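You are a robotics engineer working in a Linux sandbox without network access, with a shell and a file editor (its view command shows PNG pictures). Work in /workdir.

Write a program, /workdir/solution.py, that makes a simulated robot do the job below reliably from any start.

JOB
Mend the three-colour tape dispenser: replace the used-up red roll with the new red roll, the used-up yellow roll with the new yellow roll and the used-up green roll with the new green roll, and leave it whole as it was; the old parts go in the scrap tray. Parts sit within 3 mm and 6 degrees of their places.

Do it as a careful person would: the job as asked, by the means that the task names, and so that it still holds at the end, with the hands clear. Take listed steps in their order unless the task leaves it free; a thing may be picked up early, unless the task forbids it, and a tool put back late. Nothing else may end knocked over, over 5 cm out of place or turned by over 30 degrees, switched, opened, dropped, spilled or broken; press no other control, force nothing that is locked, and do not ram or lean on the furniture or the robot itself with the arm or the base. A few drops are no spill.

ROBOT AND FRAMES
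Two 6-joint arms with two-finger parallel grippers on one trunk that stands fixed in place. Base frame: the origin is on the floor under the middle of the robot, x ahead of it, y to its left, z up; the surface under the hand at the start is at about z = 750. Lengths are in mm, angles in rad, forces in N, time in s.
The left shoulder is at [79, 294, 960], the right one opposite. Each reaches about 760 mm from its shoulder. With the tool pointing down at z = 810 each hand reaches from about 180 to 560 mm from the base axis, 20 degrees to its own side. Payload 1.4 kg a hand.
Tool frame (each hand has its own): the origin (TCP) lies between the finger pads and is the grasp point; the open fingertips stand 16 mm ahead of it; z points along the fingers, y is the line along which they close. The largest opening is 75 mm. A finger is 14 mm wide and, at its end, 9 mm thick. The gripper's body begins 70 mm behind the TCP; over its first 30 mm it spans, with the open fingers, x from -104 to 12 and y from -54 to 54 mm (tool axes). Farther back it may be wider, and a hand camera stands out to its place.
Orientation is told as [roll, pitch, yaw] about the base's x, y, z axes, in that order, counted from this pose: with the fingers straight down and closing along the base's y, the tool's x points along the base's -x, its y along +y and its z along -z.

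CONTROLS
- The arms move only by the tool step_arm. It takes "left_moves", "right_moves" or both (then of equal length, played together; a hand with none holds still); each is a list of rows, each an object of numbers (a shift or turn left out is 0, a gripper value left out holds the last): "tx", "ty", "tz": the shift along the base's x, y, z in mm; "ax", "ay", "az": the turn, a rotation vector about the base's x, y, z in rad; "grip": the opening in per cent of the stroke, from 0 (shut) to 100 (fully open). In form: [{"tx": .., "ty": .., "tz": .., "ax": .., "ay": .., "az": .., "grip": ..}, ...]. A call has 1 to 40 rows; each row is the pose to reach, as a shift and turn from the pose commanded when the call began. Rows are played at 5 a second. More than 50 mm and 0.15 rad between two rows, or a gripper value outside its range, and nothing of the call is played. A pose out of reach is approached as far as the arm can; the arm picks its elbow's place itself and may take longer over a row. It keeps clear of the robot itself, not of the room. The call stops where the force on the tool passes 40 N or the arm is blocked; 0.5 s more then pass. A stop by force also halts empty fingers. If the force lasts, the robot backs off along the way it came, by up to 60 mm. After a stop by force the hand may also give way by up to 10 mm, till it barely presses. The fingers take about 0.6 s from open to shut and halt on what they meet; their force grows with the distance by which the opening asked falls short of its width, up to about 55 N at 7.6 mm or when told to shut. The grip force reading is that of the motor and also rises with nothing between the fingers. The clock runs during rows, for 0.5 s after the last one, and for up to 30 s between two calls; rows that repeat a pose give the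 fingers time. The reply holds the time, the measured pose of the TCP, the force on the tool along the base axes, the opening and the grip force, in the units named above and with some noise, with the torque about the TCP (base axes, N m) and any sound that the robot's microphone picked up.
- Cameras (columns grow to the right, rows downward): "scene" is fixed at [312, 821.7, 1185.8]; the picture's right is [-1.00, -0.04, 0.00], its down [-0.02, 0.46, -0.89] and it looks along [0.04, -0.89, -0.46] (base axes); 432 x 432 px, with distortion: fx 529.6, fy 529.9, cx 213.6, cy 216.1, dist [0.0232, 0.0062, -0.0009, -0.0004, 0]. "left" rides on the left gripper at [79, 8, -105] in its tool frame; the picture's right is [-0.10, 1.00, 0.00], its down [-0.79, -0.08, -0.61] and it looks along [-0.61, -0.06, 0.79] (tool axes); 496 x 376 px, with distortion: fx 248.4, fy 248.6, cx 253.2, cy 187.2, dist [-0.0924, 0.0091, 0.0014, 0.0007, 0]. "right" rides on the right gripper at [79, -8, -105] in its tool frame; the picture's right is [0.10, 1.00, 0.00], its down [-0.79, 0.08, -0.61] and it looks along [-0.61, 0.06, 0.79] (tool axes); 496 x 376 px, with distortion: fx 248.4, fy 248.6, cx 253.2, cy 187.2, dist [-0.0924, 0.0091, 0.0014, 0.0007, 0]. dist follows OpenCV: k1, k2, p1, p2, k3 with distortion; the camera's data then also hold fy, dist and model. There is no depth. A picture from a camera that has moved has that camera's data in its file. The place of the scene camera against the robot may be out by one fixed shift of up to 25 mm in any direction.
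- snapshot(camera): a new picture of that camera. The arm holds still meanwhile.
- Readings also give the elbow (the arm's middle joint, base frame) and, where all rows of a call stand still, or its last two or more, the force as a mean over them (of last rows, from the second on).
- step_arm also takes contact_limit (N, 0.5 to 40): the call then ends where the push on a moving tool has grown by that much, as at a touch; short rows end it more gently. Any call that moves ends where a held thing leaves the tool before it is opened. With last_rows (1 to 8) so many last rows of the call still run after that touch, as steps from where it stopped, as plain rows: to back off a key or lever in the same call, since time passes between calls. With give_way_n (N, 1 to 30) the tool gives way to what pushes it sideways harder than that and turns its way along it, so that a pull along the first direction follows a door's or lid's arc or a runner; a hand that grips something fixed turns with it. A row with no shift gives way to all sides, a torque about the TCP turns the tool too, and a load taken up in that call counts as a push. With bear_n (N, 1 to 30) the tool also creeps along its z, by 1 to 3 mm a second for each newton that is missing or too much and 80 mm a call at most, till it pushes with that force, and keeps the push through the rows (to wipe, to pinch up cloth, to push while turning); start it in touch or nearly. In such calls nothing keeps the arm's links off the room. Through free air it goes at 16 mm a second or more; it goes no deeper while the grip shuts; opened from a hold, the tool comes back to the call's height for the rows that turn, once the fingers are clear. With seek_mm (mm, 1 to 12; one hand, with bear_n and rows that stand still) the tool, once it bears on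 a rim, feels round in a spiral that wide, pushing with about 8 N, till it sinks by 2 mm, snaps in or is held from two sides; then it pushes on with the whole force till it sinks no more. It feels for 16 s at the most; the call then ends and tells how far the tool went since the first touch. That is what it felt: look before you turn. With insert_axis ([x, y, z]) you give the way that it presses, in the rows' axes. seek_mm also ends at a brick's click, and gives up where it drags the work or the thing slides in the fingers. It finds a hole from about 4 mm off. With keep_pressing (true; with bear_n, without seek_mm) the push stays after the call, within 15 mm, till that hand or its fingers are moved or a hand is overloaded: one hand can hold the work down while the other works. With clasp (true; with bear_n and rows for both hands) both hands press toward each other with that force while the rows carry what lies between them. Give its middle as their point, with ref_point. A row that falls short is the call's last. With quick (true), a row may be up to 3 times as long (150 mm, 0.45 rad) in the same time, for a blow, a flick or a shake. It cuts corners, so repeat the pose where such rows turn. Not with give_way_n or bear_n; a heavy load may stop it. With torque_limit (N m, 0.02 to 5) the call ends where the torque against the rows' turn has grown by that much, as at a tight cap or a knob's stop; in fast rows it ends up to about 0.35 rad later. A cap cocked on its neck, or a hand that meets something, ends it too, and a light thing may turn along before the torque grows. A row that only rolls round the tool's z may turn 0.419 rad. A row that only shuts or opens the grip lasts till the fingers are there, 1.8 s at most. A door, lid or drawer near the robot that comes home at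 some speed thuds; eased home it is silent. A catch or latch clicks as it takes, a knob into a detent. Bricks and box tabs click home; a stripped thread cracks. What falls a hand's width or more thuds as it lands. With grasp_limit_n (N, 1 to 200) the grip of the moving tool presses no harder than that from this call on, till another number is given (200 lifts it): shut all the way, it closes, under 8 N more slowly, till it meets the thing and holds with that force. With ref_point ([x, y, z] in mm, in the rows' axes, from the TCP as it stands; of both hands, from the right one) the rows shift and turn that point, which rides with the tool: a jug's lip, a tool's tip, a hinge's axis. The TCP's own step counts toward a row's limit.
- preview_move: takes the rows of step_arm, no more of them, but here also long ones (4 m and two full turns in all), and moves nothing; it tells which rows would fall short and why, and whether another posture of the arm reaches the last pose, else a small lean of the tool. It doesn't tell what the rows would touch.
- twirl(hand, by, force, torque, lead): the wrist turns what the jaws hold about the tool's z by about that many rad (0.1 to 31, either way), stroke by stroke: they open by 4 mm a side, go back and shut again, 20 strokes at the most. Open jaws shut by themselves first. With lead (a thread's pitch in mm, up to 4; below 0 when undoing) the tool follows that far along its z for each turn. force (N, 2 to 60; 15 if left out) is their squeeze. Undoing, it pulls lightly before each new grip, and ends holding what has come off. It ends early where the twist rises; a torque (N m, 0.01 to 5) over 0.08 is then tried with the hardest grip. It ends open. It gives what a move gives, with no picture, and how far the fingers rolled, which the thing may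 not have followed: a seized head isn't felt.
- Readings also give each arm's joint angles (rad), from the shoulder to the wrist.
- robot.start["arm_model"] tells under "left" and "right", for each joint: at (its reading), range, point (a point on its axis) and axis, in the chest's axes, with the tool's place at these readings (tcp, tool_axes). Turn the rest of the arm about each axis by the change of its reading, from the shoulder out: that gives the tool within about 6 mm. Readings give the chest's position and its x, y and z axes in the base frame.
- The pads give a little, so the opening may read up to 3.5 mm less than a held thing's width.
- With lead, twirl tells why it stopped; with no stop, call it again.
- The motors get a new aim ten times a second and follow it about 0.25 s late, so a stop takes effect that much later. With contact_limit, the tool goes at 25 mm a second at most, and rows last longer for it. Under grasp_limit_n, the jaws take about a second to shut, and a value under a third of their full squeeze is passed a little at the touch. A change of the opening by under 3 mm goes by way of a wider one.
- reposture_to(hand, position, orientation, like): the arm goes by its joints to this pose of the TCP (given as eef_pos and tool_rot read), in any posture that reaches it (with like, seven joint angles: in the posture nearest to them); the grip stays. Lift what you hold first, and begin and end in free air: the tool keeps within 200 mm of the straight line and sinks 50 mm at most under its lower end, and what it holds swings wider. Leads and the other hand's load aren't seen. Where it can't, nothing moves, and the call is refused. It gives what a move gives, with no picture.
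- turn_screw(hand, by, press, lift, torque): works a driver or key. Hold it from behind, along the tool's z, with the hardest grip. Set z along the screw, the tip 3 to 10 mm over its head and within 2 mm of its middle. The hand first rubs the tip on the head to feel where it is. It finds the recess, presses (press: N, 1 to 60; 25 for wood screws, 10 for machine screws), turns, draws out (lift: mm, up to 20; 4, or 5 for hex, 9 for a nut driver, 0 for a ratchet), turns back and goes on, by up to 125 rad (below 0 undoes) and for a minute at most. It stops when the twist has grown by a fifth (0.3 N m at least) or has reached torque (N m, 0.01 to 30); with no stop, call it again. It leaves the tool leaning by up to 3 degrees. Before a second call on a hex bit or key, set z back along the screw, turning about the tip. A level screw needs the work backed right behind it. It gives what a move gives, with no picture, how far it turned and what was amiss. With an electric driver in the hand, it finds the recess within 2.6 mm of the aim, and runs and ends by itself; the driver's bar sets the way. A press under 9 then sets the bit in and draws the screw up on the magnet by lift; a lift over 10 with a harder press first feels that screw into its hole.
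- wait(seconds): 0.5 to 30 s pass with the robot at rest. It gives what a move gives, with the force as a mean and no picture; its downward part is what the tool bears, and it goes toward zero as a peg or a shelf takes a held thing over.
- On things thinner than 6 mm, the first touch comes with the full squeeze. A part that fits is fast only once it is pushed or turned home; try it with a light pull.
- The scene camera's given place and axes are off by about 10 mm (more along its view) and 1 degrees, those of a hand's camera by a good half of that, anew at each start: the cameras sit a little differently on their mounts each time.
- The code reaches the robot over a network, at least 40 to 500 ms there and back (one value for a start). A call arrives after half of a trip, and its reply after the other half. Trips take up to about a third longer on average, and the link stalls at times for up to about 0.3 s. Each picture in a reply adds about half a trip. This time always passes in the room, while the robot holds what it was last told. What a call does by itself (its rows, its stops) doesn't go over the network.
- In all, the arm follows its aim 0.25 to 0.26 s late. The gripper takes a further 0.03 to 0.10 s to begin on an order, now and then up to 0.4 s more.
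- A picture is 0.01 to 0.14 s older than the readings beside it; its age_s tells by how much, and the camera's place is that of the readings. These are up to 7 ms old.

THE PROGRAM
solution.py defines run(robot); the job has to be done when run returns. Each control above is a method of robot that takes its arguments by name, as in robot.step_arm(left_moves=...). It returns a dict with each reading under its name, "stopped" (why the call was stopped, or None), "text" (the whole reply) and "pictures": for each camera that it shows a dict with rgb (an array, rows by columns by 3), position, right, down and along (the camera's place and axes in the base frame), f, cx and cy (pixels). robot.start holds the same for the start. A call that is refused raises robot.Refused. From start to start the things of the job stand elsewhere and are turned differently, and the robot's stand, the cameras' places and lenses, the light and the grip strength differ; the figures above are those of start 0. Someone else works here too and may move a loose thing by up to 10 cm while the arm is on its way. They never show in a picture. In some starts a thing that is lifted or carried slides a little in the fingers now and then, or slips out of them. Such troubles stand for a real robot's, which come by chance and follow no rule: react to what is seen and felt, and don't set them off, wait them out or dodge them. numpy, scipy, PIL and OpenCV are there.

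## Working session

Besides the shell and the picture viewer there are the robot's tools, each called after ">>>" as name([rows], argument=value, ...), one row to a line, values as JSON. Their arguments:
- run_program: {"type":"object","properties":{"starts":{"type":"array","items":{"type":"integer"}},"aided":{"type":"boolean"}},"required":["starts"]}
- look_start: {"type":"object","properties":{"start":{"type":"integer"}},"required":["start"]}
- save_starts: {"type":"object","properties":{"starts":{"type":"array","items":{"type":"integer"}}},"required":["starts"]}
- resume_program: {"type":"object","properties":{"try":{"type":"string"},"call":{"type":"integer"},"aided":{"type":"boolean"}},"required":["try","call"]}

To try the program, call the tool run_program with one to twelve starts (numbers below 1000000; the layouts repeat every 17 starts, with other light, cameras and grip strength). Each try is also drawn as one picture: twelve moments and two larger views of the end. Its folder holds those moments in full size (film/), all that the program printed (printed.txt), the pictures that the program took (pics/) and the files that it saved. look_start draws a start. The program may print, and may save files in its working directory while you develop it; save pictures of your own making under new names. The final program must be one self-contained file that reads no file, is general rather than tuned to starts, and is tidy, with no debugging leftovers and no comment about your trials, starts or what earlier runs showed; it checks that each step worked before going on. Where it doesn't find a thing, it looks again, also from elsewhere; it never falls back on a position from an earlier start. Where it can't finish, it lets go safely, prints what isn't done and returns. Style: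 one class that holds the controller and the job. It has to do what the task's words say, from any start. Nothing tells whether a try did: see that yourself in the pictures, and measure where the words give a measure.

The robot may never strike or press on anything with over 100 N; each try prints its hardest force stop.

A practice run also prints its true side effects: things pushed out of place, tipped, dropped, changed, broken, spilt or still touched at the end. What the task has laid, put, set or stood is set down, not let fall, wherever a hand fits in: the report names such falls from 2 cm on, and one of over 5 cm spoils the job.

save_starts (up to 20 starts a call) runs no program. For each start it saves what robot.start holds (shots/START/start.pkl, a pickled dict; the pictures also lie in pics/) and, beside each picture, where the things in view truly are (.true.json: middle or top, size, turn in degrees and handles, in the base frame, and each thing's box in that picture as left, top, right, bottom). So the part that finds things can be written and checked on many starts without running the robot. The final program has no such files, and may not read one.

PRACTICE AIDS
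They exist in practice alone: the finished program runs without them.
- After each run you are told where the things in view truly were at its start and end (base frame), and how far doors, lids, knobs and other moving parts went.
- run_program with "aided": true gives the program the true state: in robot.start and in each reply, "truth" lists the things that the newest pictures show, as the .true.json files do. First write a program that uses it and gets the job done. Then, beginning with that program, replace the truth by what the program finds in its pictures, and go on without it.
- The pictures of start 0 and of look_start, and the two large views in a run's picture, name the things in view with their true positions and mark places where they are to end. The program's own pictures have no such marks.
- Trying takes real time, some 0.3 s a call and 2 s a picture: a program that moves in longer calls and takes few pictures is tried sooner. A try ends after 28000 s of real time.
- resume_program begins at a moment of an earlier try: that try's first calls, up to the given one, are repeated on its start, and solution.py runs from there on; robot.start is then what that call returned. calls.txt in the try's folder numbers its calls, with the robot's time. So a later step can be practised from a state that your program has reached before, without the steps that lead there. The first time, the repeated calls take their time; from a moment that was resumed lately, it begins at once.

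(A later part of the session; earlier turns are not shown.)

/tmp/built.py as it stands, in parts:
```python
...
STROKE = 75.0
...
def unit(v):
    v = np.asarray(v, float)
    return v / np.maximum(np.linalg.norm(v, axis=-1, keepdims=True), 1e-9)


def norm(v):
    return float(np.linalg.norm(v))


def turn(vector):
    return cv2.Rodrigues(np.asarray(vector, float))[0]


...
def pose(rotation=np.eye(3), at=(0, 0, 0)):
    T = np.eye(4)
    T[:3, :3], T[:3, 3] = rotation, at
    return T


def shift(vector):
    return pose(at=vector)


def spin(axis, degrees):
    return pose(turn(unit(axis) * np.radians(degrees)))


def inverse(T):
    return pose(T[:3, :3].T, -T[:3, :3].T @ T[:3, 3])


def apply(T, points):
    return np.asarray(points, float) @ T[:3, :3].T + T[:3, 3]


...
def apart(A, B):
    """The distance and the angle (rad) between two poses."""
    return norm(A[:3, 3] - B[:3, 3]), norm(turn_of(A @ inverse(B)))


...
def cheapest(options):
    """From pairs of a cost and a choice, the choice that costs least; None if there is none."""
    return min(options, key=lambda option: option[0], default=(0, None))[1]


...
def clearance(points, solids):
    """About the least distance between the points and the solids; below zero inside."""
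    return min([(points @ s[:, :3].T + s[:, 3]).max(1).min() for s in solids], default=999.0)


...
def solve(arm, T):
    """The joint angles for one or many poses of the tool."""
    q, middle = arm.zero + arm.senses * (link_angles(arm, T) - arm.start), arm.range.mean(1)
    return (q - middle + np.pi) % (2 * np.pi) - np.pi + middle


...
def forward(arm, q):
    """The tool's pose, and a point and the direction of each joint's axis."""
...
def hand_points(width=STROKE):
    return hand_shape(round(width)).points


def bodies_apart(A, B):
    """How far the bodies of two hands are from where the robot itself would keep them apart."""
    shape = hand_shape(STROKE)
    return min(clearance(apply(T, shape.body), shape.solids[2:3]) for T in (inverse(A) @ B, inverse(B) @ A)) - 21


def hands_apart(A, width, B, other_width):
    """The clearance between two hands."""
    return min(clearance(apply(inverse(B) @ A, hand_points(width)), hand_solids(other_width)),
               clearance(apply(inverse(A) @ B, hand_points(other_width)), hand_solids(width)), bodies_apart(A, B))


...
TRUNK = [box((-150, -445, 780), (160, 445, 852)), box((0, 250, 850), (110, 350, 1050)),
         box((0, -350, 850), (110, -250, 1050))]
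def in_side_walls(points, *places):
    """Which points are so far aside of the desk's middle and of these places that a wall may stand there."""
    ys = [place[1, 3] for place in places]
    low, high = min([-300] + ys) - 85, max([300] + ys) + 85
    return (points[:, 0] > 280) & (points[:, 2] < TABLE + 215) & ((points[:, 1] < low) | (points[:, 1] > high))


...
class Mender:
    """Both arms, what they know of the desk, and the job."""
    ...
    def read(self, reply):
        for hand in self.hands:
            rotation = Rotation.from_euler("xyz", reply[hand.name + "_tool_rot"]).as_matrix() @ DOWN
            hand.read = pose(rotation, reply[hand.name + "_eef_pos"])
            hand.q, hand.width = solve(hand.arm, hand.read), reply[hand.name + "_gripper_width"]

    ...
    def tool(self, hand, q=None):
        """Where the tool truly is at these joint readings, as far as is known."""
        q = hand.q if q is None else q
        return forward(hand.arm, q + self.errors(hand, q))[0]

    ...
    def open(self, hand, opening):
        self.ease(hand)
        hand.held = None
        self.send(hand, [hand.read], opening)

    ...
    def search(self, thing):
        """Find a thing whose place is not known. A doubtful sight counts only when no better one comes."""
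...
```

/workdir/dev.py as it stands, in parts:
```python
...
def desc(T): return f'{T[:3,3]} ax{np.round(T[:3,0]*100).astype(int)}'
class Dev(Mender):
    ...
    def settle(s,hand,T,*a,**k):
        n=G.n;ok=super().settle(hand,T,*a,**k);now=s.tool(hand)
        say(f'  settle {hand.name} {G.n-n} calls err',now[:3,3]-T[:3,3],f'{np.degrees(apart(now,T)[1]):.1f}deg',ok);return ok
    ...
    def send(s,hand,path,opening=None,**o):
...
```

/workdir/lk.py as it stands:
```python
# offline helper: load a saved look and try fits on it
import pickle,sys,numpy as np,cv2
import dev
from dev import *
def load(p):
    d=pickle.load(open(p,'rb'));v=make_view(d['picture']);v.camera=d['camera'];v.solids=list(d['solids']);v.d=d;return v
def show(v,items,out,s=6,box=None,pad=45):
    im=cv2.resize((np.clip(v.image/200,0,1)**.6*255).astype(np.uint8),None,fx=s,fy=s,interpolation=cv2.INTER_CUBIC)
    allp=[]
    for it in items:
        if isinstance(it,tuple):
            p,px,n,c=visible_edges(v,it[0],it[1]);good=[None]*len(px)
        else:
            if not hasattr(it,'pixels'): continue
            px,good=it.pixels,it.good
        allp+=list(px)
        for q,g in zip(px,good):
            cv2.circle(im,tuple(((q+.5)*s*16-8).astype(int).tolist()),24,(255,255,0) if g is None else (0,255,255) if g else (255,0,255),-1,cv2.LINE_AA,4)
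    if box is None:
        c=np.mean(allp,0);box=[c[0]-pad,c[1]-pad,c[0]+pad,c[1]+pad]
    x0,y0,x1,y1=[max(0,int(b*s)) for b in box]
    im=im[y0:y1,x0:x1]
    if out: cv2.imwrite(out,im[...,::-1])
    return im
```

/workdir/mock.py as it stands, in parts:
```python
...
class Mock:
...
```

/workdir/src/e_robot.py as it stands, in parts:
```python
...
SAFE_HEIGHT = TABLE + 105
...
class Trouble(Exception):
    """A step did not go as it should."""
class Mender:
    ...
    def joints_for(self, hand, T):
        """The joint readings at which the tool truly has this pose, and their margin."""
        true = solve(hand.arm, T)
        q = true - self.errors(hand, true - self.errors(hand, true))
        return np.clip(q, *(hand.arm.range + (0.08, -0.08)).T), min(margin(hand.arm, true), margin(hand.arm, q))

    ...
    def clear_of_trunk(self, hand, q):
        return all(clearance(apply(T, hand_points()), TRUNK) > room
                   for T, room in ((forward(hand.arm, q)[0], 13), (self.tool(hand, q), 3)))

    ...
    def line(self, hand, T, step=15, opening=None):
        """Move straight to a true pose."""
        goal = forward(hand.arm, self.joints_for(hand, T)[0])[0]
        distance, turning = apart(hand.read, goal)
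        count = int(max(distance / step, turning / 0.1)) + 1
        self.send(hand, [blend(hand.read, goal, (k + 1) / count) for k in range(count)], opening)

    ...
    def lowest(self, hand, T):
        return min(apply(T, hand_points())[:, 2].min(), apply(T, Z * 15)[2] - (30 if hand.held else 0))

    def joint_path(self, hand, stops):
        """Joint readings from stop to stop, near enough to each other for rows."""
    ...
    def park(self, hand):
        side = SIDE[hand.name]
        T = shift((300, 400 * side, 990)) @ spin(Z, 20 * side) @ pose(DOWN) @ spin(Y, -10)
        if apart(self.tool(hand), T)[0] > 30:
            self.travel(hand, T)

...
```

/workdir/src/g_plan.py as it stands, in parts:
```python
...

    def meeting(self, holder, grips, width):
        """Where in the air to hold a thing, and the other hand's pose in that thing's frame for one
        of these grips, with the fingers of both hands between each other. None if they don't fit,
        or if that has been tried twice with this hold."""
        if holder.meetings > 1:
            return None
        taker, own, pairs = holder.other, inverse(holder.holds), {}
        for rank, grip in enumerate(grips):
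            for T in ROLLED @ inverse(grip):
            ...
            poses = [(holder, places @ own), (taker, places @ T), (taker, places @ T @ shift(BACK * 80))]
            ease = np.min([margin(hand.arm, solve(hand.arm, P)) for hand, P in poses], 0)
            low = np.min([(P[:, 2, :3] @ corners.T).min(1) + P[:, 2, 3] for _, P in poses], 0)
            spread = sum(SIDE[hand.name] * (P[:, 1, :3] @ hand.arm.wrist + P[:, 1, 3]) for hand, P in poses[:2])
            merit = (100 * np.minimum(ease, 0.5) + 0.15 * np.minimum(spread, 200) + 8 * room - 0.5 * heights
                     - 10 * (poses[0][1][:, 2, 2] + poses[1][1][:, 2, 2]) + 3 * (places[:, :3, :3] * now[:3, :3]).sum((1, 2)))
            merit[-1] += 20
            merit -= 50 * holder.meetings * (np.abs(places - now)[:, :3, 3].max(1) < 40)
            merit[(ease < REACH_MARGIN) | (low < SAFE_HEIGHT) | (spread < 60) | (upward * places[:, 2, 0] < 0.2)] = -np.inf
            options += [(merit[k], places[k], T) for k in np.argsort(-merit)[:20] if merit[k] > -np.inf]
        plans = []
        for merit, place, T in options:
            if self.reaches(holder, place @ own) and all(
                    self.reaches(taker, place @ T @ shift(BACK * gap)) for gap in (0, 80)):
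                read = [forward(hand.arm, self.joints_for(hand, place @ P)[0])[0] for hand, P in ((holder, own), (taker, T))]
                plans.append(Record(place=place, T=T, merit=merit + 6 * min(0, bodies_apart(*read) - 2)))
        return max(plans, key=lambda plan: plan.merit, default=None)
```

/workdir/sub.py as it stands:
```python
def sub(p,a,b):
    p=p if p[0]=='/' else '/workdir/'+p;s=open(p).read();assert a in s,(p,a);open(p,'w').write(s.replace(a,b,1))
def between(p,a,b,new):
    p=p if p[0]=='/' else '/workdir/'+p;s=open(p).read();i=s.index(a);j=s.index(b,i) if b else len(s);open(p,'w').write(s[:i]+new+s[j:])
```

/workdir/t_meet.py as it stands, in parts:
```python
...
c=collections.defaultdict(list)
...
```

```bash
cd /workdir; ./S 30 14 | cut -c1-185
```

```text
030_start114 ['[411 t758] DONE', '[411 t758] cpu 150.017572528'] collar +++ inspect ['0.96 0.7mm 2.6deg', '0.97 1.1mm 2.4deg', '0.89 0.8mm 2.5deg']
   set_aside right           |[36 t93] == set_aside right
   set_aside right           |[37 t99] settle right 0 calls err [-3.5 5.1 4.8] 0.5deg True
   pick left used-up red roll|[45 t113] settle right 0 calls err [6.2 1.3 4.1] 0.8deg True
   meet right                |[108 t233] settle right 0 calls err [5.7 1.1 6.1] 1.2deg True
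   seat red                  |[140 t292] settle left 0 calls err [-1.6 -6.1 6.3] 1.0deg True
   pick right new yellow roll|[160 t326] settle right 0 calls err [-1.8 1. 8.5] 0.4deg True
   set_aside right           |[170 t338] == set_aside right
   set_aside right           |[172 t345] settle right 0 calls err [0.4 5. 7.9] 0.4deg True
   pick left used-up yellow r|[181 t361] settle left 0 calls err [ 2.2 -3.4 7.1] 0.7deg True
   meet left                 |[191 t382] settle left 0 calls err [ 4. -0.9 7.8] 0.4deg True
   scrap yellow              |[209 t418] settle left 0 calls err [ 0. 6.9 -6.1] 0.9deg True
   scrap yellow              |[210 t418] measure v210 0.00/0 [464.9 263.2 769.6] ax[ 91 -42 -3] off [ 0. -0. 0.] 0.0deg
   scrap green               |[326 t617] settle right 0 calls err [ 3.8 -0.6 6.2] 0.7deg True
   pick right new green roll |[352 t656] spot v352 new green roll FOUND [ 325.3 -270. 765.1] ax[ 2 8 100] sp 15.0 0.66/103 paint 0.91
030_start115 ['[425 t780] DONE', '[425 t780] cpu 151.95959468'] collar +++ inspect ['0.99 1.3mm 2.7deg', '0.94 2.2mm 2.7deg', '0.94 1.6mm 3.1deg']
   pick right new red roll   |[27 t74] measure v27 0.86/168 [ 450.6 -293.5 758.3] ax[ 0 2 100] off [-24.7 -8. -0.9] 1.3deg
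   set_aside right           |[37 t91] == set_aside right
   set_aside right           |[38 t97] settle right 0 calls err [ 4.6 -1.9 6.4] 0.6deg True
   meet right                |[122 t254] settle left 2 calls err [-0.5 0.9 -3.8] 0.7deg False
   set_aside right           |[168 t333] == set_aside right
   scrap yellow              |[204 t407] settle right 0 calls err [2.2 1.1 7.4] 1.1deg True
   scrap yellow              |[206 t411] measure v206 0.00/0 [437.4 243.5 770.6] ax[100 9 -1] off [ 0. -0. 0.] 0.0deg
   seat yellow               |[270 t516] settle left 0 calls err [-1.9 -2.5 7.1] 1.2deg True
   set_aside right           |[300 t560] == set_aside right
   meet right                |[382 t708] measure v382 0.00/0 [331.6 110.6 902.6] ax[-53 -53 66] off [ 0. 0. -0.] 0.0deg
   seat green                |[405 t752] settle left 0 calls err [ 0.8 -2.4 7.2] 1.3deg True
030_start116 ['[476 t904] DONE', '[476 t904] cpu 170.903537696'] collar +++ inspect ['0.98 1.6mm 2.5deg', '0.97 0.8mm 2.2deg', '0.98 0.7mm 2.6deg']
   set_aside right           |[34 t94] == set_aside right
   meet left                 |[57 t149] settle right 0 calls err [-3.1 -0.9 6.7] 0.7deg True
   meet right                |[112 t253] measure v112 0.00/0 [331.9 28.2 902.7] ax[-42 -23 88] off [ 0.7 -1.1 0.3] 0.1deg
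   inspect new red roll      |[155 t325] settle left 0 calls err [4.8 1.8 5.1] 1.0deg True
   pick right new yellow roll|[169 t356] shut right for 54.0 w 54.7 False other moved 
   pick right new yellow roll|[169 t356] RECOVER the right hand does not get hold of the new yellow roll
   pick right new yellow roll|[176 t368] settle right 0 calls err [ 1.6 -1.4 7.1] 0.7deg True
   set_aside right           |[185 t380] == set_aside right
   set_aside right           |[187 t387] settle right 0 calls err [ 4.9 -1.6 5.3] 0.8deg True
   meet left                 |[208 t426] settle left 0 calls err [ 4.4 -0.5 5.8] 1.3deg True
   scrap yellow              |[226 t465] measure v226 0.00/0 [444.6 181.3 773. ] ax[-99 14 2] off [ 0. -0. 0.] 0.0deg
   pick right new yellow roll|[256 t513] !! step_arm stopped in row 6 (right hand): the held thing left the tool; the commanded pose is now the measured one ['stopped in row 6 (rig
   pick right new yellow roll|[256 t513] RECOVER the right arm stopped: stopped in row 6 (right hand): the held thing left the tool; the commanded pose is now the measured one
   search new yellow roll    |[261 t520] == search new yellow roll
030_start117 ['[439 t740] DONE', '[439 t740] cpu 153.555913604'] collar +++ inspect ['0.96 1.3mm 2.9deg', '0.88 1.4mm 2.3deg', '0.90 1.5mm 2.5deg']
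   set_aside right           |[31 t73] == set_aside right
   set_aside right           |[32 t78] settle right 0 calls err [ 2.3 -1.7 7.6] 0.7deg True
   meet left                 |[53 t114] state v53 used-up red roll 0->0 0.81/90 paint 0.76 (was 0.81 0.76)
   set_aside right           |[160 t292] == set_aside right
   meet right                |[238 t420] measure v238 0.00/0 [331.2 107.7 899.7] ax[-22 -42 88] off [ 0.4 -1.8 -0.3] 0.2deg
   set_aside right           |[294 t508] == set_aside right
   set_aside right           |[295 t513] settle right 0 calls err [4.2 0.8 7.5] 0.8deg True
   pick left used-up green ro|[314 t543] shut left for 34.0 w 35.7 False other moved 
   pick left used-up green ro|[314 t543] RECOVER the left hand does not get hold of the used-up green roll
   meet left                 |[335 t577] settle left 0 calls err [ 0.6 -1.9 7.3] 1.2deg True
   share_work new yellow roll|[439 t740] keeper right
   share_work new green roll |[439 t740] keeper right
030_start118 ['[429 t814] DONE', '[429 t814] cpu 154.685905103'] collar +++ inspect ['0.95 1.6mm 2.6deg', '0.95 2.6mm 2.9deg', '0.94 0.9mm 2.2deg']
   set_aside right           |[37 t98] == set_aside right
   set_aside right           |[38 t103] settle right 0 calls err [1.6 1.1 9.4] 0.9deg True
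   pick left used-up red roll|[46 t115] settle right 0 calls err [ 5.2 -2.2 5.8] 0.8deg True
   meet right                |[113 t248] settle right 0 calls err [ 6.7 -3.1 3.8] 0.6deg True
   set_aside right           |[176 t354] == set_aside right
   set_aside right           |[177 t358] settle right 0 calls err [ 3.7 -1.1 6.9] 0.6deg True
   pick left used-up yellow r|[185 t369] settle right 0 calls err [4.9 1. 6.3] 0.7deg True
   meet right                |[255 t502] measure v255 0.00/0 [329.1 108.1 904.8] ax[-34 -33 88] off [0. 0. 0.] 0.0deg
   set_aside left            |[308 t592] == set_aside left
   set_aside left            |[309 t596] settle left 0 calls err [-1.7 -3.8 10.1] 0.9deg True
   pick left used-up green ro|[317 t611] settle left 0 calls err [ 2.1 -1.8 9.7] 0.6deg True
   meet left                 |[328 t632] state v328 used-up green roll 0->None 0.49/62 paint 0.95 (was 0.87 0.57)
   meet left                 |[328 t632] held used-up green roll 0.49/62 [-0.3 -0.1 9.2] ax[ 91 1 -41] was [-0.6 -0.2 9.5] ax[ 92 0 -40] w 33.2 sp 0
   scrap green               |[346 t672] measure v346 0.36/15 [274.7 240.6 771.5] ax[ -7 100 3] off [-0.8 -1. -0.4] 1.2deg
030_start119 ['[394 t707] DONE', '[394 t707] cpu 144.749032959'] collar +++ inspect ['0.96 1.3mm 1.6deg', '0.99 0.6mm 1.4deg', '0.98 1.1mm 1.9deg']
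   set_aside right           |[35 t84] == set_aside right
   thread red                |[85 t187] settle right 0 calls err [-1.1 -4.2 7.6] 0.7deg True
   meet right                |[108 t221] settle right 0 calls err [ 7.5 -3.6 -0.8] 1.2deg True
   set_aside right           |[165 t314] == set_aside right
   put_down right            |[171 t324] approach right to 1 err [ 4.7 -0.4 1.3] q3 2.27
   scrap yellow              |[202 t387] measure v202 0.00/0 [523.2 342.8 769.2] ax[100 8 -3] off [ 0. -0. 0.] 0.0deg
   pick left used-up green ro|[282 t516] settle left 0 calls err [-4.2 -5.7 5.4] 1.2deg True
   seat green                |[376 t682] settle left 0 calls err [ 1. -4.4 7.1] 2.0deg True
030_start120 ['[461 t911] DONE', '[461 t911] cpu 176.260937575'] collar ++-+ inspect ['0.95 1.6mm 3.1deg', '0.90 1.7mm 2.7deg', '0.94 0.8mm 2.9deg']
   set_aside right           |[36 t100] == set_aside right
   set_aside right           |[37 t105] settle right 0 calls err [4.6 0.8 5.8] 0.7deg True
   pick right new red roll   |[100 t232] measure v100 0.57/92 [312.4 45.1 761.9] ax[ 1 -1 100] off [ 0.5 -2. 0.7] 0.6deg
   pick right new red roll   |[100 t232] spot v100 new red roll FOUND [312.5 44.2 764. ] ax[ 6 -3 100] sp 15.0 0.73/114 paint 0.90
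   seat red                  |[139 t309] settle left 0 calls err [-1.6 -1.9 7.7] 1.8deg True
   inspect new red roll      |[157 t334] settle left 0 calls err [ 1.6 -0.8 6.8] 1.1deg True
   pick right new yellow roll|[159 t338] measure v159 0.07/14 [ 351.8 -350.6 776. ] ax[ 0 0 100] off [ -6.7 -14.8 14.6] 0.1deg
   pick right new yellow roll|[159 t338] state v159 new yellow roll None->None 0.07/14 paint 0.25 (was 0.07 0.25)
   pick right new yellow roll|[159 t338] spot v159 new yellow roll FOUND [ 292.7 -351.7 761.9] ax[ 0 2 100] sp None 0.91/180 paint 0.99
   set_aside right           |[169 t356] == set_aside right
   scrap yellow              |[208 t442] measure v208 0.00/0 [463.8 139.8 770.4] ax[-87 49 2] off [ 0. -0. 0.] 0.0deg
   pick right new yellow roll|[242 t494] !! step_arm stopped in row 6 (right hand): the held thing left the tool; the commanded pose is now the measured one ['stopped in row 6 (rig
   pick right new yellow roll|[242 t494] RECOVER the right arm stopped: stopped in row 6 (right hand): the held thing left the tool; the commanded pose is now the measured one
   search new yellow roll    |[247 t501] == search new yellow roll
030_start121 ['[414 t751] DONE', '[414 t751] cpu 152.48051727400002'] collar +++ inspect ['0.96 1.6mm 2.3deg', '0.97 0.9mm 1.9deg', '0.98 0.8mm 2.3deg']
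   set_aside right           |[35 t84] == set_aside right
   set_aside right           |[164 t326] == set_aside right
   scrap yellow              |[201 t402] measure v201 0.00/0 [546.2 323.2 770. ] ax[-98 22 2] off [ 0. -0. 0.] 0.0deg
   meet right                |[240 t461] measure v240 0.00/0 [331.3 27.3 900.5] ax[-32 -33 89] off [ 1.9 -1.6 -0.2] 0.2deg
   seat yellow               |[265 t510] settle left 0 calls err [-1.9 -2.9 6.3] 2.0deg True
   set_aside right           |[295 t549] == set_aside right
   meet right                |[375 t690] measure v375 0.00/0 [331.7 -53.2 903.6] ax[-42 -24 88] off [ 0. 0. -0.] 0.0deg
030_start122 ['[416 t699] DONE', '[416 t699] cpu 157.311524826'] collar +++ inspect ['0.94 0.0mm 2.4deg', '0.91 1.5mm 2.1deg', '0.92 0.8mm 2.0deg']
   set_aside left            |[39 t89] == set_aside left
   set_aside left            |[40 t95] settle left 0 calls err [ 0.6 -2.7 8. ] 0.7deg True
   pick left used-up red roll|[48 t107] settle left 0 calls err [ 2.2 -3.6 7.8] 0.6deg True
   meet right                |[117 t230] measure v117 0.00/0 [400.2 29. 906.4] ax[-34 -34 87] off [ 0. 0. -0.] 0.0deg
   set_aside left            |[168 t302] == set_aside left
   set_aside left            |[169 t306] settle left 0 calls err [ 1. -1.3 9.2] 0.9deg True
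   pick left used-up yellow r|[177 t317] settle left 0 calls err [ 0.4 -4.1 6.8] 0.4deg True
   scrap yellow              |[208 t371] measure v208 0.00/0 [456.9 351.7 769.1] ax[-99 10 2] off [ 0. -0. 0.] 0.0deg
   meet right                |[246 t425] measure v246 0.00/0 [401.9 28.3 907.9] ax[-34 -34 88] off [ 0. 0. -0.] 0.0deg
   seat yellow               |[270 t466] settle left 0 calls err [-1.1 -3.4 6.1] 0.8deg True
   set_aside right           |[299 t505] == set_aside right
   set_aside right           |[300 t510] settle right 0 calls err [3. 1.2 6.6] 0.5deg True
030_start123 ['[488 t880] DONE', '[488 t880] cpu 175.979386186'] collar +++ inspect ['0.96 1.0mm 2.5deg', '0.96 1.0mm 2.2deg', '0.90 0.9mm 2.0deg']
   set_aside right           |[33 t83] == set_aside right
   set_aside right           |[34 t87] settle right 0 calls err [3.6 1.2 6.4] 1.0deg True
   meet right                |[106 t226] state v106 new red roll 0->0 0.59/79 paint 0.75 (was 0.59 0.75)
   meet right                |[111 t237] measure v111 0.00/0 [329.1 108.9 903.3] ax[-52 -54 66] off [-0. -0. 0.] 0.0deg
   set_aside right           |[161 t318] == set_aside right
   meet left                 |[186 t369] settle right 0 calls err [-4.4 -5.3 1.7] 0.2deg True
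   scrap yellow              |[203 t401] measure v203 0.00/0 [414.7 249. 771.1] ax[-95 30 2] off [-0. 0. 0.] 0.0deg
   set_aside right           |[293 t546] == set_aside right
   meet left                 |[319 t600] !! step_arm None ['right hand out of reach, approached as far as the arm can: row 9 (row 9: the arm would meet the other arm; short by 17.0
   meet left                 |[320 t602] !! step_arm None ['right hand out of reach, approached as far as the arm can: row 1 (row 1: the arm would meet the other arm; short by 20.0
   meet left                 |[321 t603] !! step_arm None ['right hand out of reach, approached as far as the arm can: row 1 (row 1: the arm would meet the other arm; short by 29.0
   meet left                 |[321 t603] RECOVER the right hand did not get where it should
   meet left                 |[325 t609] !! step_arm None ['right hand out of reach, approached as far as the arm can: row 1 (row 1: the arm would meet the other arm; short by 28.0
   meet left                 |[326 t610] !! step_arm None ['right hand out of reach, approached as far as the arm can: row 1 (row 1: the arm would meet the other arm; short by 26.0
030_start124 ['[397 t804] DONE', '[397 t804] cpu 159.137306757'] collar +++ inspect ['0.96 1.2mm 2.9deg', '0.93 0.7mm 3.0deg', '0.89 0.3mm 2.6deg']
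   meet left                 |[36 t100] state v36 used-up red roll 0->0 0.60/74 paint 0.78 (was 0.60 0.78)
   set_aside right           |[147 t319] == set_aside right
   meet left                 |[181 t388] held used-up yellow roll 0.50/60 [-3.2 -0.2 9.8] ax[-91 -1 41] was [-1.5 -0.6 8. ] ax[-91 0 41] w 33.2 sp None
   set_aside right           |[277 t566] == set_aside right
   set_aside right           |[278 t572] settle right 0 calls err [3.7 6.8 5.8] 0.7deg True
   meet left                 |[311 t637] held used-up green roll 0.45/60 [-1. 0.6 7.5] ax[-92 3 39] was [-0.8 -0.7 7.4] ax[-91 0 41] w 33.6 sp None
   scrap green               |[315 t653] measure v315 0.08/3 [348.3 390.6 772.8] ax[85 53 -2] off [-0.1 -0.2 -0.2] 0.3deg
030_start125 ['[429 t788] DONE', '[429 t788] cpu 165.036196057'] collar +++ inspect ['0.91 2.4mm 3.2deg', '0.69 1.9mm 1.0deg', '0.77 1.0mm 2.9deg']
   set_aside right           |[33 t85] == set_aside right
   set_aside right           |[170 t336] == set_aside right
   seat yellow               |[276 t525] settle left 0 calls err [-1.4 -2.4 6.8] 1.6deg True
   set_aside right           |[307 t572] == set_aside right
   set_aside right           |[308 t576] settle right 0 calls err [ 4.6 -1.5 5.8] 0.9deg True
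   put_down left             |[353 t660] spot v353 used-up green roll FOUND [326.4 189.7 763.2] ax[ 20 -98 4] sp None 0.68/107 paint 0.87
   meet right                |[385 t715] measure v385 0.00/0 [401.1 29.3 903.5] ax[-35 -34 87] off [ 0.1 -0.7 -0. ] 0.1deg
   seat green                |[414 t766] held new green roll 0.53/80 [-2. 0.2 9.2] ax[ 95 -2 -32] was [-2. -0.1 9.2] ax[ 95 0 -32] w 51.9 sp 0
```

```bash
cd /workdir && G(){ grep -v "learn\| 0 calls" runs/030_start$1/log.txt | awk -F'[][ ]' -v a=$2 -v b=$3 '$2>=a && $2<=b' | sed -E 's/ +/ /g' | cut -c1-${4:-200}; }; G 123 312 400 260 | grep -v "truth\|holds\|row 1 (row" | head -50; ./C 030:123 317 322
```

```text
[312 t580] settle left 3 calls err [ 1.4 1.6 -1. ] 0.2deg True
[313 t581] shut left for 34.0 w 33.3 True other moved 
[315 t583] held used-up green roll 0.90/85 [-1.8 -0.1 9.3] ax[ 92 0 -40] was [-0.5 0. 8.4] ax[ 92 0 -39] w 33.2 sp 0
[315 t583] meeting ('[330. 110. 905.] ax[-91 24 34]', 'room 3.5 body 3.5 grip', '[ 3.9 -0. 28.6] ax[-41 0 -91]', 'q', array([0.2, 0.2, 2. , 0.7, 0.9, 0.3]), array([ 1.4, 0.7, 1.5, 0.6, 2.4, -1.2]))
[315 t583] == meet left
[317 t592] held used-up green roll 0.77/72 [-1.7 -0.1 9.2] ax[ 92 0 -40] was [-1.8 -0.1 9.3] ax[ 92 0 -40] w 33.2 sp 0
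[319 t600] !! step_arm None ['right hand out of reach, approached as far as the arm can: row 9 (row 9: the arm would meet the other arm; short by 17.0 mm and 0.052 rad)']
[321 t603] RECOVER the right hand did not get where it should
[324 t606] == draw_spindle green
[324 t606] meeting ('[330. 30. 905.] ax[-74 20 64]', 'room 3.6 body 3.6 grip', '[ 3.9 -0. 28.6] ax[-41 0 -91]', 'q', array([0.4, 0.5, 1.9, 0.6, 0.7, 0.8]), array([ 1.2, 0.4, 1.7, 0.8, 2. , -1.5]))
[324 t606] == meet left
[327 t611] RECOVER the right hand did not get where it should
[330 t615] == draw_spindle green
[330 t615] meeting None
[330 t615] == set_aside left
[333 t619] RECOVER the right hand did not get where it should
[336 t623] == draw_spindle green
[336 t623] meeting None
[336 t623] == set_aside left
[339 t628] RECOVER the right hand did not get where it should
[342 t631] == draw_spindle green
[342 t631] meeting None
[342 t631] == set_aside left
[345 t636] RECOVER the right hand did not get where it should
[348 t640] == draw_spindle green
[348 t640] meeting None
[348 t640] == set_aside left
[351 t644] RECOVER the right hand did not get where it should
[354 t648] == draw_spindle green
[354 t648] meeting None
[354 t648] == set_aside left
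[357 t652] RECOVER the right hand did not get where it should
[360 t656] == set_aside left
[363 t660] RECOVER the right hand did not get where it should
[369 t672] == set_aside left
[371 t678] held used-up green roll 0.85/80 [-1.6 -0.2 9. ] ax[ 92 0 -40] was [-1.7 -0.1 9.2] ax[ 92 0 -40] w 33.2 sp 0
[371 t678] == put_down left
[375 t684] approach left to 1 err [0.6 0.8 1.6] q3 2.26
[378 t691] == share_work new red roll
[378 t691] keeper left
[378 t691] == share_work new yellow roll
[378 t691] keeper left
[378 t691] == share_work new green roll
[378 t691] keeper left
[378 t691] == draw_spindle green
[378 t691] == pick left used-up green roll
[380 t696] measure v380 0.86/121 [291.2 45.5 766.6] ax[-51 86 2] off [-4.8 -2.5 -0.4] 1.2deg
[384 t704] approach left to 0 err [ 0.4 -0.6 0.4] q3 2.22
[385 t706] shut left for 34.0 w 32.1 True other moved 
[387 t708] held used-up green roll 0.97/93 [-0.5 -0.1 5.7] ax[ 92 1 -38] was [-0. 0. 8.] ax[ 92 0 -39] w 32.1 sp 0
317 snapshot []
318 t598 r15 [158.1 203.2  95.6] g56 | L [326.3 107.8 915. ] F[1 0 0] w33.2 R [ 449. -196. 1089.] F[-5 -3 -4] w41.7 
319 t600 r15 [-210.9  320.9 -131. ] g56 | L [326.4 107.9 915.2] F[ 2 -1  0] w33.2 R [ 339.1   49.9 1082.4] F[0 4 2] w41.7 
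320 t602 r12 [-101.4   74.4 -128. ] g56 | L [326.4 107.9 915.2] F[ 1 -1  0] w33.2 R [ 339.1   50.9 1081.6] F[ 0 -3 -1] w41.7 
321 t603 r11 [-101.4   73.4 -127.2] g56 | L [326.4 107.9 915.2] F[1 1 0] w33.2 R [ 339.1   51.  1081.6] F[-1 -2 -1] w41.7 
322 t604 l3 [0. 0. 0.] gNone | L [326.4 107.9 915.2] F[1 1 0] w33.2 R [ 339.1   51.  1081.6] F[ 0 -3  0] w41.7 
```

```bash
cd /workdir && cat > G <<'E'
#!/bin/bash
# G run:start first last [width] : log lines between two calls
r=${1%%:*}; s=${1#*:}
grep -v "learn\| 0 calls\|  truth\|  holds" runs/$(printf %03d $((10#$r)))_start$s/log.txt | awk -F'[][ ]' -v a=$2 -v b=$3 '$2>=a && $2<=b' | sed -E 's/ +/ /g; s/ t[0-9]+\]/]/' | cut -c1-${4:-170}
E
chmod +x G; ./G 30:116 255 375 150 | grep -v "approach\|settle"| head -70
```

```text
[255] shut right for 54.0 w 53.0 True other moved 
[256] !! step_arm stopped in row 6 (right hand): the held thing left the tool; the commanded pose is now the measured one ['stopped in row 6 (right ha
[256] RECOVER the right arm stopped: stopped in row 6 (right hand): the held thing left the tool; the commanded pose is now the measured one
[261] == seat yellow
[261] == search new yellow roll
[263] spot v263 new yellow roll FOUND [ 309.9 -173.3 760.1] ax[-11 0 99] sp 15.0 0.87/139 paint 0.97
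[263] == pick right new yellow roll
[265] measure v265 0.82/132 [ 309.6 -172.6 758.1] ax[ -3 1 100] off [-0.3 0.8 -2.1] 1.8deg
[270] shut right for 54.0 w 52.9 True other moved 
[272] held new yellow roll 0.70/96 [0.5 0.3 9.5] ax[-26 -3 -97] was [ 1.3 -0. 12.2] ax[-26 0 -97] w 52.9 sp 0
[272] == hand_over right
[272] meeting ('[330. -50. 905.] ax[-43 -25 87]', 'room 5.0 body 7.6 grip', '[-2.9 0. 11.3] ax[ 96 0 -28]', 'q', array([ 0.8, -0.1, 2.3, 0.3, 1.9, 1. 
[272] == meet right
[274] held new yellow roll 0.72/100 [0.9 0. 8.4] ax[-25 -3 -97] was [0.5 0.3 9.5] ax[-26 0 -97] w 52.9 sp 0
[276] measure v276 0.98/44 [329. -50.5 900.6] ax[-43 -23 87] off [-1.8 -0.9 -5.1] 0.5deg
[279] measure v279 0.00/0 [329.1 -49.1 902.6] ax[-43 -23 87] off [ 0. 0. -0.] 0.0deg
[284] shut left for 54.0 w 52.7 True other moved [-0.8 0.9 -0.3]
[287] held new yellow roll 0.74/95 [-3.2 -0.2 10.4] ax[ 97 1 -26] was [-3.6 0. 11.3] ax[ 96 0 -28] w 52.7 sp 0
[287] == push_home new yellow roll
[287] meeting ('[329. -49.5 903.9] ax[-43 -25 87]', 'room 8.0 body 33.5 grip', '[ 5.4 -0. 33.7] ax[-29 0 -96]', 'q', array([0.5, 0.6, 1.8, 0.6, 0.7, 1
[287] == meet left
[290] measure v290 0.87/133 [331.6 -50.1 904.5] ax[-44 -27 86] off [ 2.6 -0.5 0.5] 1.2deg
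[293] measure v293 0.97/142 [331.3 -48.8 904. ] ax[-42 -27 87] off [-0.3 1.3 -0.5] 1.1deg
[298] !! step_arm None ['heard: snap']
[300] held new yellow roll 0.78/112 [-4.1 -0.1 11.3] ax[ 97 -2 -26] was [-3.2 -0.2 10.4] ax[ 97 0 -26] w 52.7 sp 0
[300] == seat yellow
[305] held new yellow roll 0.80/115 [-4.3 -0. 11.4] ax[ 96 -1 -27] was [-4.1 -0.1 11.3] ax[ 97 0 -26] w 52.7 sp 0
[308] held new yellow roll 0.85/122 [-4.2 -0. 11.4] ax[ 96 -1 -27] was [-4.3 -0. 11.4] ax[ 96 0 -27] w 52.7 sp 0
[321] == inspect new yellow roll
[321] measure v321 0.97/86 [465. -22.7 794.4] ax[-53 85 4] off [-0.1 0.7 -0.4] 2.2deg
[322] == share_work new green roll
[322] keeper left
[322] == draw_spindle green
[322] == pick right new green roll
[324] measure v324 0.83/163 [ 491.1 -272.3 759.5] ax[ 1 0 100] off [ 4.7 5.3 -3. ] 0.5deg
[326] measure v326 0.86/169 [ 491.9 -271.7 759.2] ax[ 0 0 100] off [ 0.9 0.5 -0.3] 0.1deg
[334] shut right for 54.0 w 52.6 True other moved 
[337] held new green roll 0.73/127 [ 2. 0.2 16.1] ax[-28 2 -96] was [ 8.2 -0. 13.5] ax[-29 0 -96] w 52.6 sp None
[337] == set_aside right
[339] held new green roll 0.82/141 [ 1.7 0.1 16.2] ax[-28 2 -96] was [ 2. 0.2 16.1] ax[-28 0 -96] w 51.9 sp None
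[339] == put_down right
[345] == pick left used-up green roll
[353] shut left for 34.0 w 32.9 True other moved 
[355] held used-up green roll 0.79/79 [0.9 0. 6.4] ax[ 83 -2 -56] was [2.7 0. 5.9] ax[ 82 0 -57] w 32.9 sp 0
[355] meeting None
[355] == set_aside left
[358] held used-up green roll 0.92/70 [ 2.6 -0.6 7.1] ax[ 72 4 -69] was [0.9 0. 6.4] ax[ 83 0 -56] w 32.9 sp 0
[358] == put_down left
[364] RECOVER the fingers do not fit round the collar of the spindle of the green roll
[369] == draw_spindle green
[369] == pick left used-up green roll
[371] measure v371 0.88/123 [445.3 344.1 764.7] ax[-100 0 3] off [ 1.3 4.1 -2.3] 1.8deg
```

```bash
cd /workdir && cat mock.py; cat t_meet.py | head -40; cat > t_jam.py <<'E'
from lk import *
from mock import Mock
import glob
m=Mender(Mock(4));c=pickle.load(open('runs/030_start123/calls.pkl','rb'))
for i in(316,318,319):
    r=c[i-1][2];m.read(r)
    print(i,[h.q.round(2).tolist() for h in m.hands],hands_apart(m.tool(m.right),42,m.tool(m.left),33),bodies_apart(m.tool(m.right),m.tool(m.left)))
    for h in m.hands: print('  ',h.name,forward(h.arm,h.q)[1].round().tolist(),m.tool(h)[:3,2].round(2).tolist())
E
python3 t_jam.py
```

```text
# kinematic stand-in: no physics, pictures are those of the start
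import dev,pickle,sys,os
from dev import *
class Mock:
    class Refused(Exception): pass
    def __init__(s,n):
        s.start=pickle.load(open(f'/workdir/shots/{n}/start.pkl','rb'));s.now={k:v for k,v in s.start.items() if k!='pictures'};s.m=Mender(s)
        s.T={h.name:h.read for h in s.m.hands};s.q={h.name:h.q for h in s.m.hands};s.rows=0
    def step_arm(s,left_moves=None,right_moves=None,**k):
        for h,rows in zip(s.m.hands,(left_moves,right_moves)):
            if not rows: continue
            T0=P=s.T[h.name];assert len(rows)<=40
            for r in rows:
                T=pose(turn([r['ax'],r['ay'],r['az']])@T0[:3,:3],T0[:3,3]+[r['tx'],r['ty'],r['tz']]);d,a=apart(T,P);assert d<50 and a<.15,(d,a);P=T
                s.q[h.name]=solve(h.arm,T);m=margin(h.arm,s.q[h.name]);s.rows+=1
                if m<0: print('short',h.name,m,T[:3,3])
                if 'grip' in r: s.now[h.name+'_gripper_width']=r['grip']*.75
            s.T[h.name]=T;q=np.zeros(7);q[h.arm.used]=s.q[h.name]
            s.now.update({h.name+'_eef_pos':T[:3,3],h.name+'_tool_rot':Rotation.from_matrix(T[:3,:3]@DOWN).as_euler('xyz'),h.name+'_joint angles':q})
        return dict(s.now,stopped=None,text='')
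    def snapshot(s,camera):
        p=dict(s.start['pictures'][camera])
        if camera!='scene':
            C=s.T[camera]@[h for h in s.m.hands if h.name==camera][0].mount;p.update(position=C[:3,3],right=C[:3,0],down=C[:3,1],along=C[:3,2])
        return dict(pictures={camera:p},text='')
if __name__=='__main__':
    os.makedirs('/tmp/mock',exist_ok=True);os.chdir('/tmp/mock');run(Mock(sys.argv[1]));print(open('log.txt').read()[-2500:])
import glob,re,pickle,numpy as np,sys
np.set_printoptions(precision=1,suppress=True,linewidth=200)
rows=[]
for d in sorted(sum([glob.glob(f'runs/{int(r):03d}_*') for r in sys.argv[1:]],[])):
    try: calls=pickle.load(open(d+'/calls.pkl','rb'))
    except Exception: continue
    L=open(d+'/log.txt').read().split('\n');held={}
    for i,l in enumerate(L):
        m=re.search(r'held (.*?) \d\.\d\d/\d+ \[([^\]]*)\] ax\[([^\]]*)\]',l)
        if m: a=np.array(m.group(3).split(),float);held[m.group(1)[0]]=np.degrees(np.arctan2(-a[0],-a[2]));last=m.group(1)[0]
        m=re.search(r"^\[(\d+).*meeting \('\[([^\]]*)\] ax\[([^\]]*)\]', 'room (\S+) body (\S+) grip', '\[([^\]]*)\] ax\[([^\]]*)\]",l)
        if not m: continue
        holder=L[i+1].split()[-1]
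        if holder not in('left','right'): continue
        taker='left' if holder=='right' else 'right'
        # calls until the shut
        end=next((int(re.match(r'\[(\d+)',x).group(1)) for x in L[i+2:] if 'shut' in x or '==' in x or 'RECOVER' in x),None)
        n0=int(m.group(1));moves=[];prev=None
        for k in range(n0,end-1):
            c=calls[k]
            if 't' not in c[2]: continue
            p=np.array(c[2][holder+'_eef_pos'])
            if prev is not None and taker+'_moves' in c[1]: moves.append(np.linalg.norm(p-prev))
            prev=p
        a=np.array(m.group(7).split(),float)
        rows.append((last,held[last],np.degrees(np.arctan2(-a[0],-a[2])),float(m.group(4)),float(m.group(5)),sum(x for x in moves if x>.35),d[5:],n0,holder,m.group(2),m.group(3),[round(x,1) for x in moves]))
for r in sorted(rows,key=lambda r:(r[0],r[3])):
    if r[5]>1.0: print(r[0],f'{r[1]:.0f} {r[2]:.0f} room {r[3]} body {r[4]} moved {r[5]:.1f}',*r[6:11],[float(x) for x in r[11]])
import collections
c=collections.defaultdict(list)
for r in rows: c[r[0],int(np.round(r[1]/10)*10),int(np.round(r[2]/10)*10)].append((r[3],r[5]))
for k in sorted(c): a=np.array(c[k]);print(k,len(a),'room',np.median(a[:,0]),'moved med %.1f max %.1f'%(np.median(a[:,1]),a[:,1].max()))
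316 [[0.27, 0.25, 1.98, 0.74, 0.89, 0.35], [-0.39, -0.03, 1.8, 1.24, 1.58, -0.06]] 350.7105011518947 350.7105011518947
   left [[60.0, 300.0, 919.0], [79.0, 295.0, 960.0], [141.0, 278.0, 1216.0], [364.0, 217.0, 1113.0], [414.0, 204.0, 1047.0], [375.0, 191.0, 1013.0]] [-0.04, -0.64, -0.77]
   right [[60.0, -300.0, 919.0], [78.0, -308.0, 960.0], [71.0, -305.0, 1224.0], [304.0, -401.0, 1234.0], [349.0, -420.0, 1165.0], [317.0, -407.0, 1125.0]] [0.11, -0.06, -0.99]
318 [[0.26, 0.25, 1.98, 0.74, 0.89, 0.35], [0.47, 0.46, 0.89, 1.47, 1.98, -0.48]] 151.23782117491345 151.23782117491345
   left [[60.0, 300.0, 919.0], [79.0, 295.0, 960.0], [141.0, 278.0, 1216.0], [364.0, 218.0, 1113.0], [414.0, 204.0, 1047.0], [375.0, 192.0, 1013.0]] [-0.03, -0.64, -0.77]
   right [[60.0, -300.0, 919.0], [77.0, -291.0, 960.0], [181.0, -238.0, 1197.0], [383.0, -135.0, 1309.0], [437.0, -108.0, 1251.0], [419.0, -132.0, 1208.0]] [0.44, -0.22, -0.87]
319 [[0.26, 0.25, 1.98, 0.74, 0.89, 0.35], [1.21, 0.67, 0.77, 1.5, 2.33, -0.83]] 30.50579250612799 30.50579250612799
   left [[60.0, 300.0, 919.0], [79.0, 295.0, 960.0], [141.0, 278.0, 1216.0], [364.0, 218.0, 1113.0], [414.0, 205.0, 1047.0], [375.0, 192.0, 1013.0]] [-0.03, -0.64, -0.77]
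   right [[60.0, -300.0, 919.0], [67.0, -281.0, 960.0], [125.0, -127.0, 1166.0], [208.0, 93.0, 1257.0], [227.0, 143.0, 1192.0], [238.0, 103.0, 1159.0]] [0.7, -0.11, -0.71]
```

```bash
cd /workdir && cat > t_jam2.py <<'E'
from lk import *
from mock import Mock
import glob,re
m=Mender(Mock(4));rows=[]
for d in sorted(glob.glob('runs/029_*')+glob.glob('runs/030_*')):
    c=pickle.load(open(d+'/calls.pkl','rb'));L=open(d+'/log.txt').read().split('\n')
    for i,l in enumerate(L):
        if '== meet ' not in l: continue
        holder=m.left if l.endswith('left') else m.right;taker=holder.other
        k=next((x for x in L[i+1:] if 'measure' in x or 'RECOVER' in x),'')
        if 'measure' not in k: continue
        n=int(re.search(r'measure v(\d+)',k).group(1));n0=int(l[1:].split()[0])
        m.read(c[n-2][2]);side=SIDE[taker.name]
        P=shift((300, 400 * side, 990)) @ spin(Z, 20 * side) @ pose(DOWN) @ spin(Y, -10)
        g=[hands_apart(forward(taker.arm,q)[0],STROKE,holder.read,holder.width) for q in np.linspace(solve(taker.arm,P),taker.q,16)]
        top=max(c[j][2][taker.name+'_eef_pos'][2] for j in range(n0,n-1) if 't' in c[j][2])
        sp=sum(SIDE[h.name]*apply(h.read,h.arm.wrist)[1] for h in m.hands)
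        rows.append((min(g)-min(g[-1],25),g[-1],min(g),sp,top,d[5:],n,holder.width))
rows.sort()
for r in rows[:14]: print(np.round(r[:5]),r[5:])
print(len(rows),np.percentile([r[3] for r in rows],[0,5,25,50,100]),np.percentile([r[1] for r in rows],[0,5,25,50,100]))
E
python3 t_jam2.py
```

```text
[ -5.  -2.  -7. 179. 994.] ('029_start104', 57, 33.3)
[ -2.   9.   8. 224. 990.] ('029_start105', 325, 33.3)
[  -0.   -2.   -2.  193. 1022.] ('029_start113', 311, 33.3)
[ -0.  -5.  -5. 191. 998.] ('029_start113', 197, 33.1)
[   0.   -9.   -9.  228. 1020.] ('030_start116', 58, 33.0)
[  0.  -8.  -8. 250. 999.] ('030_start118', 199, 33.4)
[   0.   -7.   -7.  222. 1002.] ('030_start121', 57, 33.2)
[   0.   -7.   -7.  232. 1016.] ('030_start116', 211, 33.1)
[   0.   -6.   -6.  218. 1001.] ('029_start104', 330, 32.9)
[   0.   -6.   -6.  217. 1000.] ('029_start104', 195, 33.3)
[  0.  -5.  -5. 238. 998.] ('030_start116', 382, 32.3)
[   0.   -5.   -5.  239. 1024.] ('030_start116', 445, 53.6)
[  0.  -4.  -4. 251. 999.] ('030_start118', 63, 33.1)
[   0.   -4.   -4.  250. 1006.] ('030_start121', 318, 33.3)
216 [178.8 208.5 252.5 277.4 382.6] [-9.  -3.   9.4 24.9 61.2]
```

```bash
cd /workdir && python3 - <<'E'
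from sub import *
between('src/e_robot.py','    def joint_path(self','    def park(','''    def follow(self, hand, stops, opening=None):
        """Move by the joints from stop to stop; gives the joint readings that the arm has passed."""
        path = [hand.q]
        for stop in stops:
            poses = [forward(hand.arm, q)[0] for q in np.linspace(path[-1], stop, 13)]
            steps = np.array([apart(A, B) for A, B in zip(poses, poses[1:])]) / (32 if hand.held else 42, 0.13)
            path += list(np.linspace(path[-1], stop, int(12 * steps.max()) + 2)[1:])
        self.send(hand, [forward(hand.arm, q)[0] for q in path[1:]], opening)
        return path[:np.argmin([norm(q - hand.q) for q in path]) + 1]

    def route(self, hand, T):
        """Stops that lead to a pose above everything on the desk, clear of the robot itself and of walls."""
        now, (goal, room), options = self.tool(hand), self.joints_for(hand, T), []
        if room < 0:
            raise Trouble(f"a place is out of the {hand.name} arm's reach")
        for extra in (0, 25, 50, 80, 120):
            stops = []
            for end, q in ((now, hand.q), (T, goal)):
                rise = max(0, SAFE_HEIGHT - self.lowest(hand, end)) + extra
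                outward = (end[:3, 3] - hand.arm.points[0]) * (1, 1, 0)
                way = Z + unit(outward) * np.interp(norm(outward), (230, 280, 460, 540), (0.4, 0, 0, -0.5))
                stops.append(self.joints_for(hand, shift(way * rise) @ end)[0] if rise else q)
            way = [(q, self.tool(hand, q)) for q in np.linspace(*stops, 16)]
            walled = [in_side_walls(apply(P, hand_points()), now, T).sum() for _, P in way]
            gaps = [hands_apart(P, STROKE, self.tool(hand.other), hand.other.width) for _, P in way]
            fault = (5 * (max(walled) - max(walled[0], walled[-1])) + max(0, min(gaps[0], gaps[-1], 25) - min(gaps))
                     + 3 * max(0, SAFE_HEIGHT - 12 - min(self.lowest(hand, P) for _, P in way))
                     + 50 * sum(not self.clear_of_trunk(hand, q) for q, _ in way))
            options.append((fault + extra / 10, [*stops, goal]))
            if not fault:
                break
        return cheapest(options)

    def travel(self, hand, T, opening=None):
        """Go to a pose, straight if it is near and else by a route; come back if the way is barred."""
        def near(limit):
            return norm(self.tool(hand)[:2, 3] - T[:2, 3]) < limit and apart(self.tool(hand), T)[1] < 0.6
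        if near(25):
            return self.line(hand, T, 25, opening)
        trail = self.follow(hand, self.route(hand, T), opening)
        if not near(45):
            trail += self.follow(hand, self.route(hand, T), opening)
        if not (near(45) and self.settle(hand, T, 12, 2)):
            self.follow(hand, trail[::-1])
            raise Trouble(f"the {hand.name} hand did not get where it should")
        hand.lead = np.zeros(6)

''')
E
cat > t_jam.py <<'E'
from lk import *
from mock import Mock
import glob
m=Mender(Mock(4));c=pickle.load(open('runs/030_start123/calls.pkl','rb'))
m.read(c[315][2]);D=pickle.load(open('runs/030_start123/dbg/317_l.pkl','rb'));m.dispenser=D['dispenser']
m.left.held=m.cores['green'];m.left.holds=D['holds'];m.left.meetings=0;m.bare+=1
rows=c[318][1]['right_moves'];r1=c[317][1]['right_moves'][-1];r2=rows[-1]
T=m.right.read
for r in(r1,r2): T=pose(turn([r['ax'],r['ay'],r['az']])@T[:3,:3],T[:3,3]+[r['tx'],r['ty'],r['tz']])
print(solve(m.right.arm,T),T[:3,3],'spread',apply(m.left.read,m.left.arm.wrist)[1]-apply(T,m.right.arm.wrist)[1])
import dev
_c=dev.cheapest
def ch(o): print([round(x[0],1) for x in o]);return _c(o)
dev.cheapest=ch
st=m.route(m.right,T)
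print([round(hands_apart(m.tool(m.right,q),STROKE,m.tool(m.left),33)) for q in np.linspace(st[0],st[1],16)])
print([round(hands_apart(m.tool(m.right,q),42,m.tool(m.left),33)) for q in np.linspace(st[0],st[1],16)])
print([round(clearance(apply(m.tool(m.right,q),hand_points()),TRUNK)) for q in np.linspace(st[0],st[1],16)])
E
python3 t_jam.py
```

```text
[ 1.5  0.7  1.3  1.1  2.5 -1. ] [237.7 124.3 954.4] spread 62.109142140055496
[np.float64(34.3), np.float64(28.7), np.float64(13.1), np.float64(16.4), np.float64(21.8)]
[376, 360, 343, 315, 274, 215, 147, 107, 69, 41, 29, 6, -20, 0, -10, -12]
[387, 367, 347, 315, 274, 215, 147, 114, 70, 49, 33, 6, -20, 0, -7, -3]
[77, 94, 113, 129, 145, 160, 174, 185, 186, 179, 164, 142, 122, 85, 66, 21]
```

```bash
cd /workdir && cat >> t_jam.py <<'E'
dev.cheapest=_c
src=open('src/g_plan.py').read()
for lim in(60,120,160):
    exec(compile('class K:\n'+src[src.index('    def meeting('):].replace('spread < 60',f'spread < {lim}'),'x','exec'),dev.__dict__)
    for grips in([COLLAR_GRIPS[0]],COLLAR_GRIPS[:3],COLLAR_GRIPS):
        m.read(c[313][2]);p=dev.K.meeting(m,m.left,grips,30)
        if not p: print(lim,None);continue
        own=p.place@inverse(m.left.holds);T=p.place@p.T
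        print(lim,len(grips),round(p.merit),desc(p.place),desc(inverse(p.T)),'spread',apply(own,m.left.arm.wrist)[1]-apply(T,m.right.arm.wrist)[1],solve(m.left.arm,own),solve(m.right.arm,T),hands_apart(own,33,T,30))
E
python3 t_jam.py | tail -9
```

```text
60 1 120 [330. 110. 905.] ax[  0 -50  87] [ 3.9  0.  28.6] ax[-41   0 -91] spread 218.81531006435827 [0.2 0.3 1.9 1.  0.9 1.5] [0.9 0.4 1.6 0.6 1.7 1.4] 3.5523434366559883
60 3 120 [330. 110. 905.] ax[  0 -50  87] [ 3.9  0.  28.6] ax[-41   0 -91] spread 218.81531006435827 [0.2 0.3 1.9 1.  0.9 1.5] [0.9 0.4 1.6 0.6 1.7 1.4] 3.5523434366559883
60 7 120 [330. 110. 905.] ax[  0 -50  87] [ 3.9  0.  28.6] ax[-41   0 -91] spread 218.81531006435827 [0.2 0.3 1.9 1.  0.9 1.5] [0.9 0.4 1.6 0.6 1.7 1.4] 3.5523434366559883
120 1 120 [330. 110. 905.] ax[  0 -50  87] [ 3.9  0.  28.6] ax[-41   0 -91] spread 218.81531006435827 [0.2 0.3 1.9 1.  0.9 1.5] [0.9 0.4 1.6 0.6 1.7 1.4] 3.5523434366559883
120 3 120 [330. 110. 905.] ax[  0 -50  87] [ 3.9  0.  28.6] ax[-41   0 -91] spread 218.81531006435827 [0.2 0.3 1.9 1.  0.9 1.5] [0.9 0.4 1.6 0.6 1.7 1.4] 3.5523434366559883
120 7 120 [330. 110. 905.] ax[  0 -50  87] [ 3.9  0.  28.6] ax[-41   0 -91] spread 218.81531006435827 [0.2 0.3 1.9 1.  0.9 1.5] [0.9 0.4 1.6 0.6 1.7 1.4] 3.5523434366559883
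160 1 120 [330. 110. 905.] ax[  0 -50  87] [ 3.9  0.  28.6] ax[-41   0 -91] spread 218.81531006435827 [0.2 0.3 1.9 1.  0.9 1.5] [0.9 0.4 1.6 0.6 1.7 1.4] 3.5523434366559883
160 3 120 [330. 110. 905.] ax[  0 -50  87] [ 3.9  0.  28.6] ax[-41   0 -91] spread 218.81531006435827 [0.2 0.3 1.9 1.  0.9 1.5] [0.9 0.4 1.6 0.6 1.7 1.4] 3.5523434366559883
160 7 120 [330. 110. 905.] ax[  0 -50  87] [ 3.9  0.  28.6] ax[-41   0 -91] spread 218.81531006435827 [0.2 0.3 1.9 1.  0.9 1.5] [0.9 0.4 1.6 0.6 1.7 1.4] 3.5523434366559883
```

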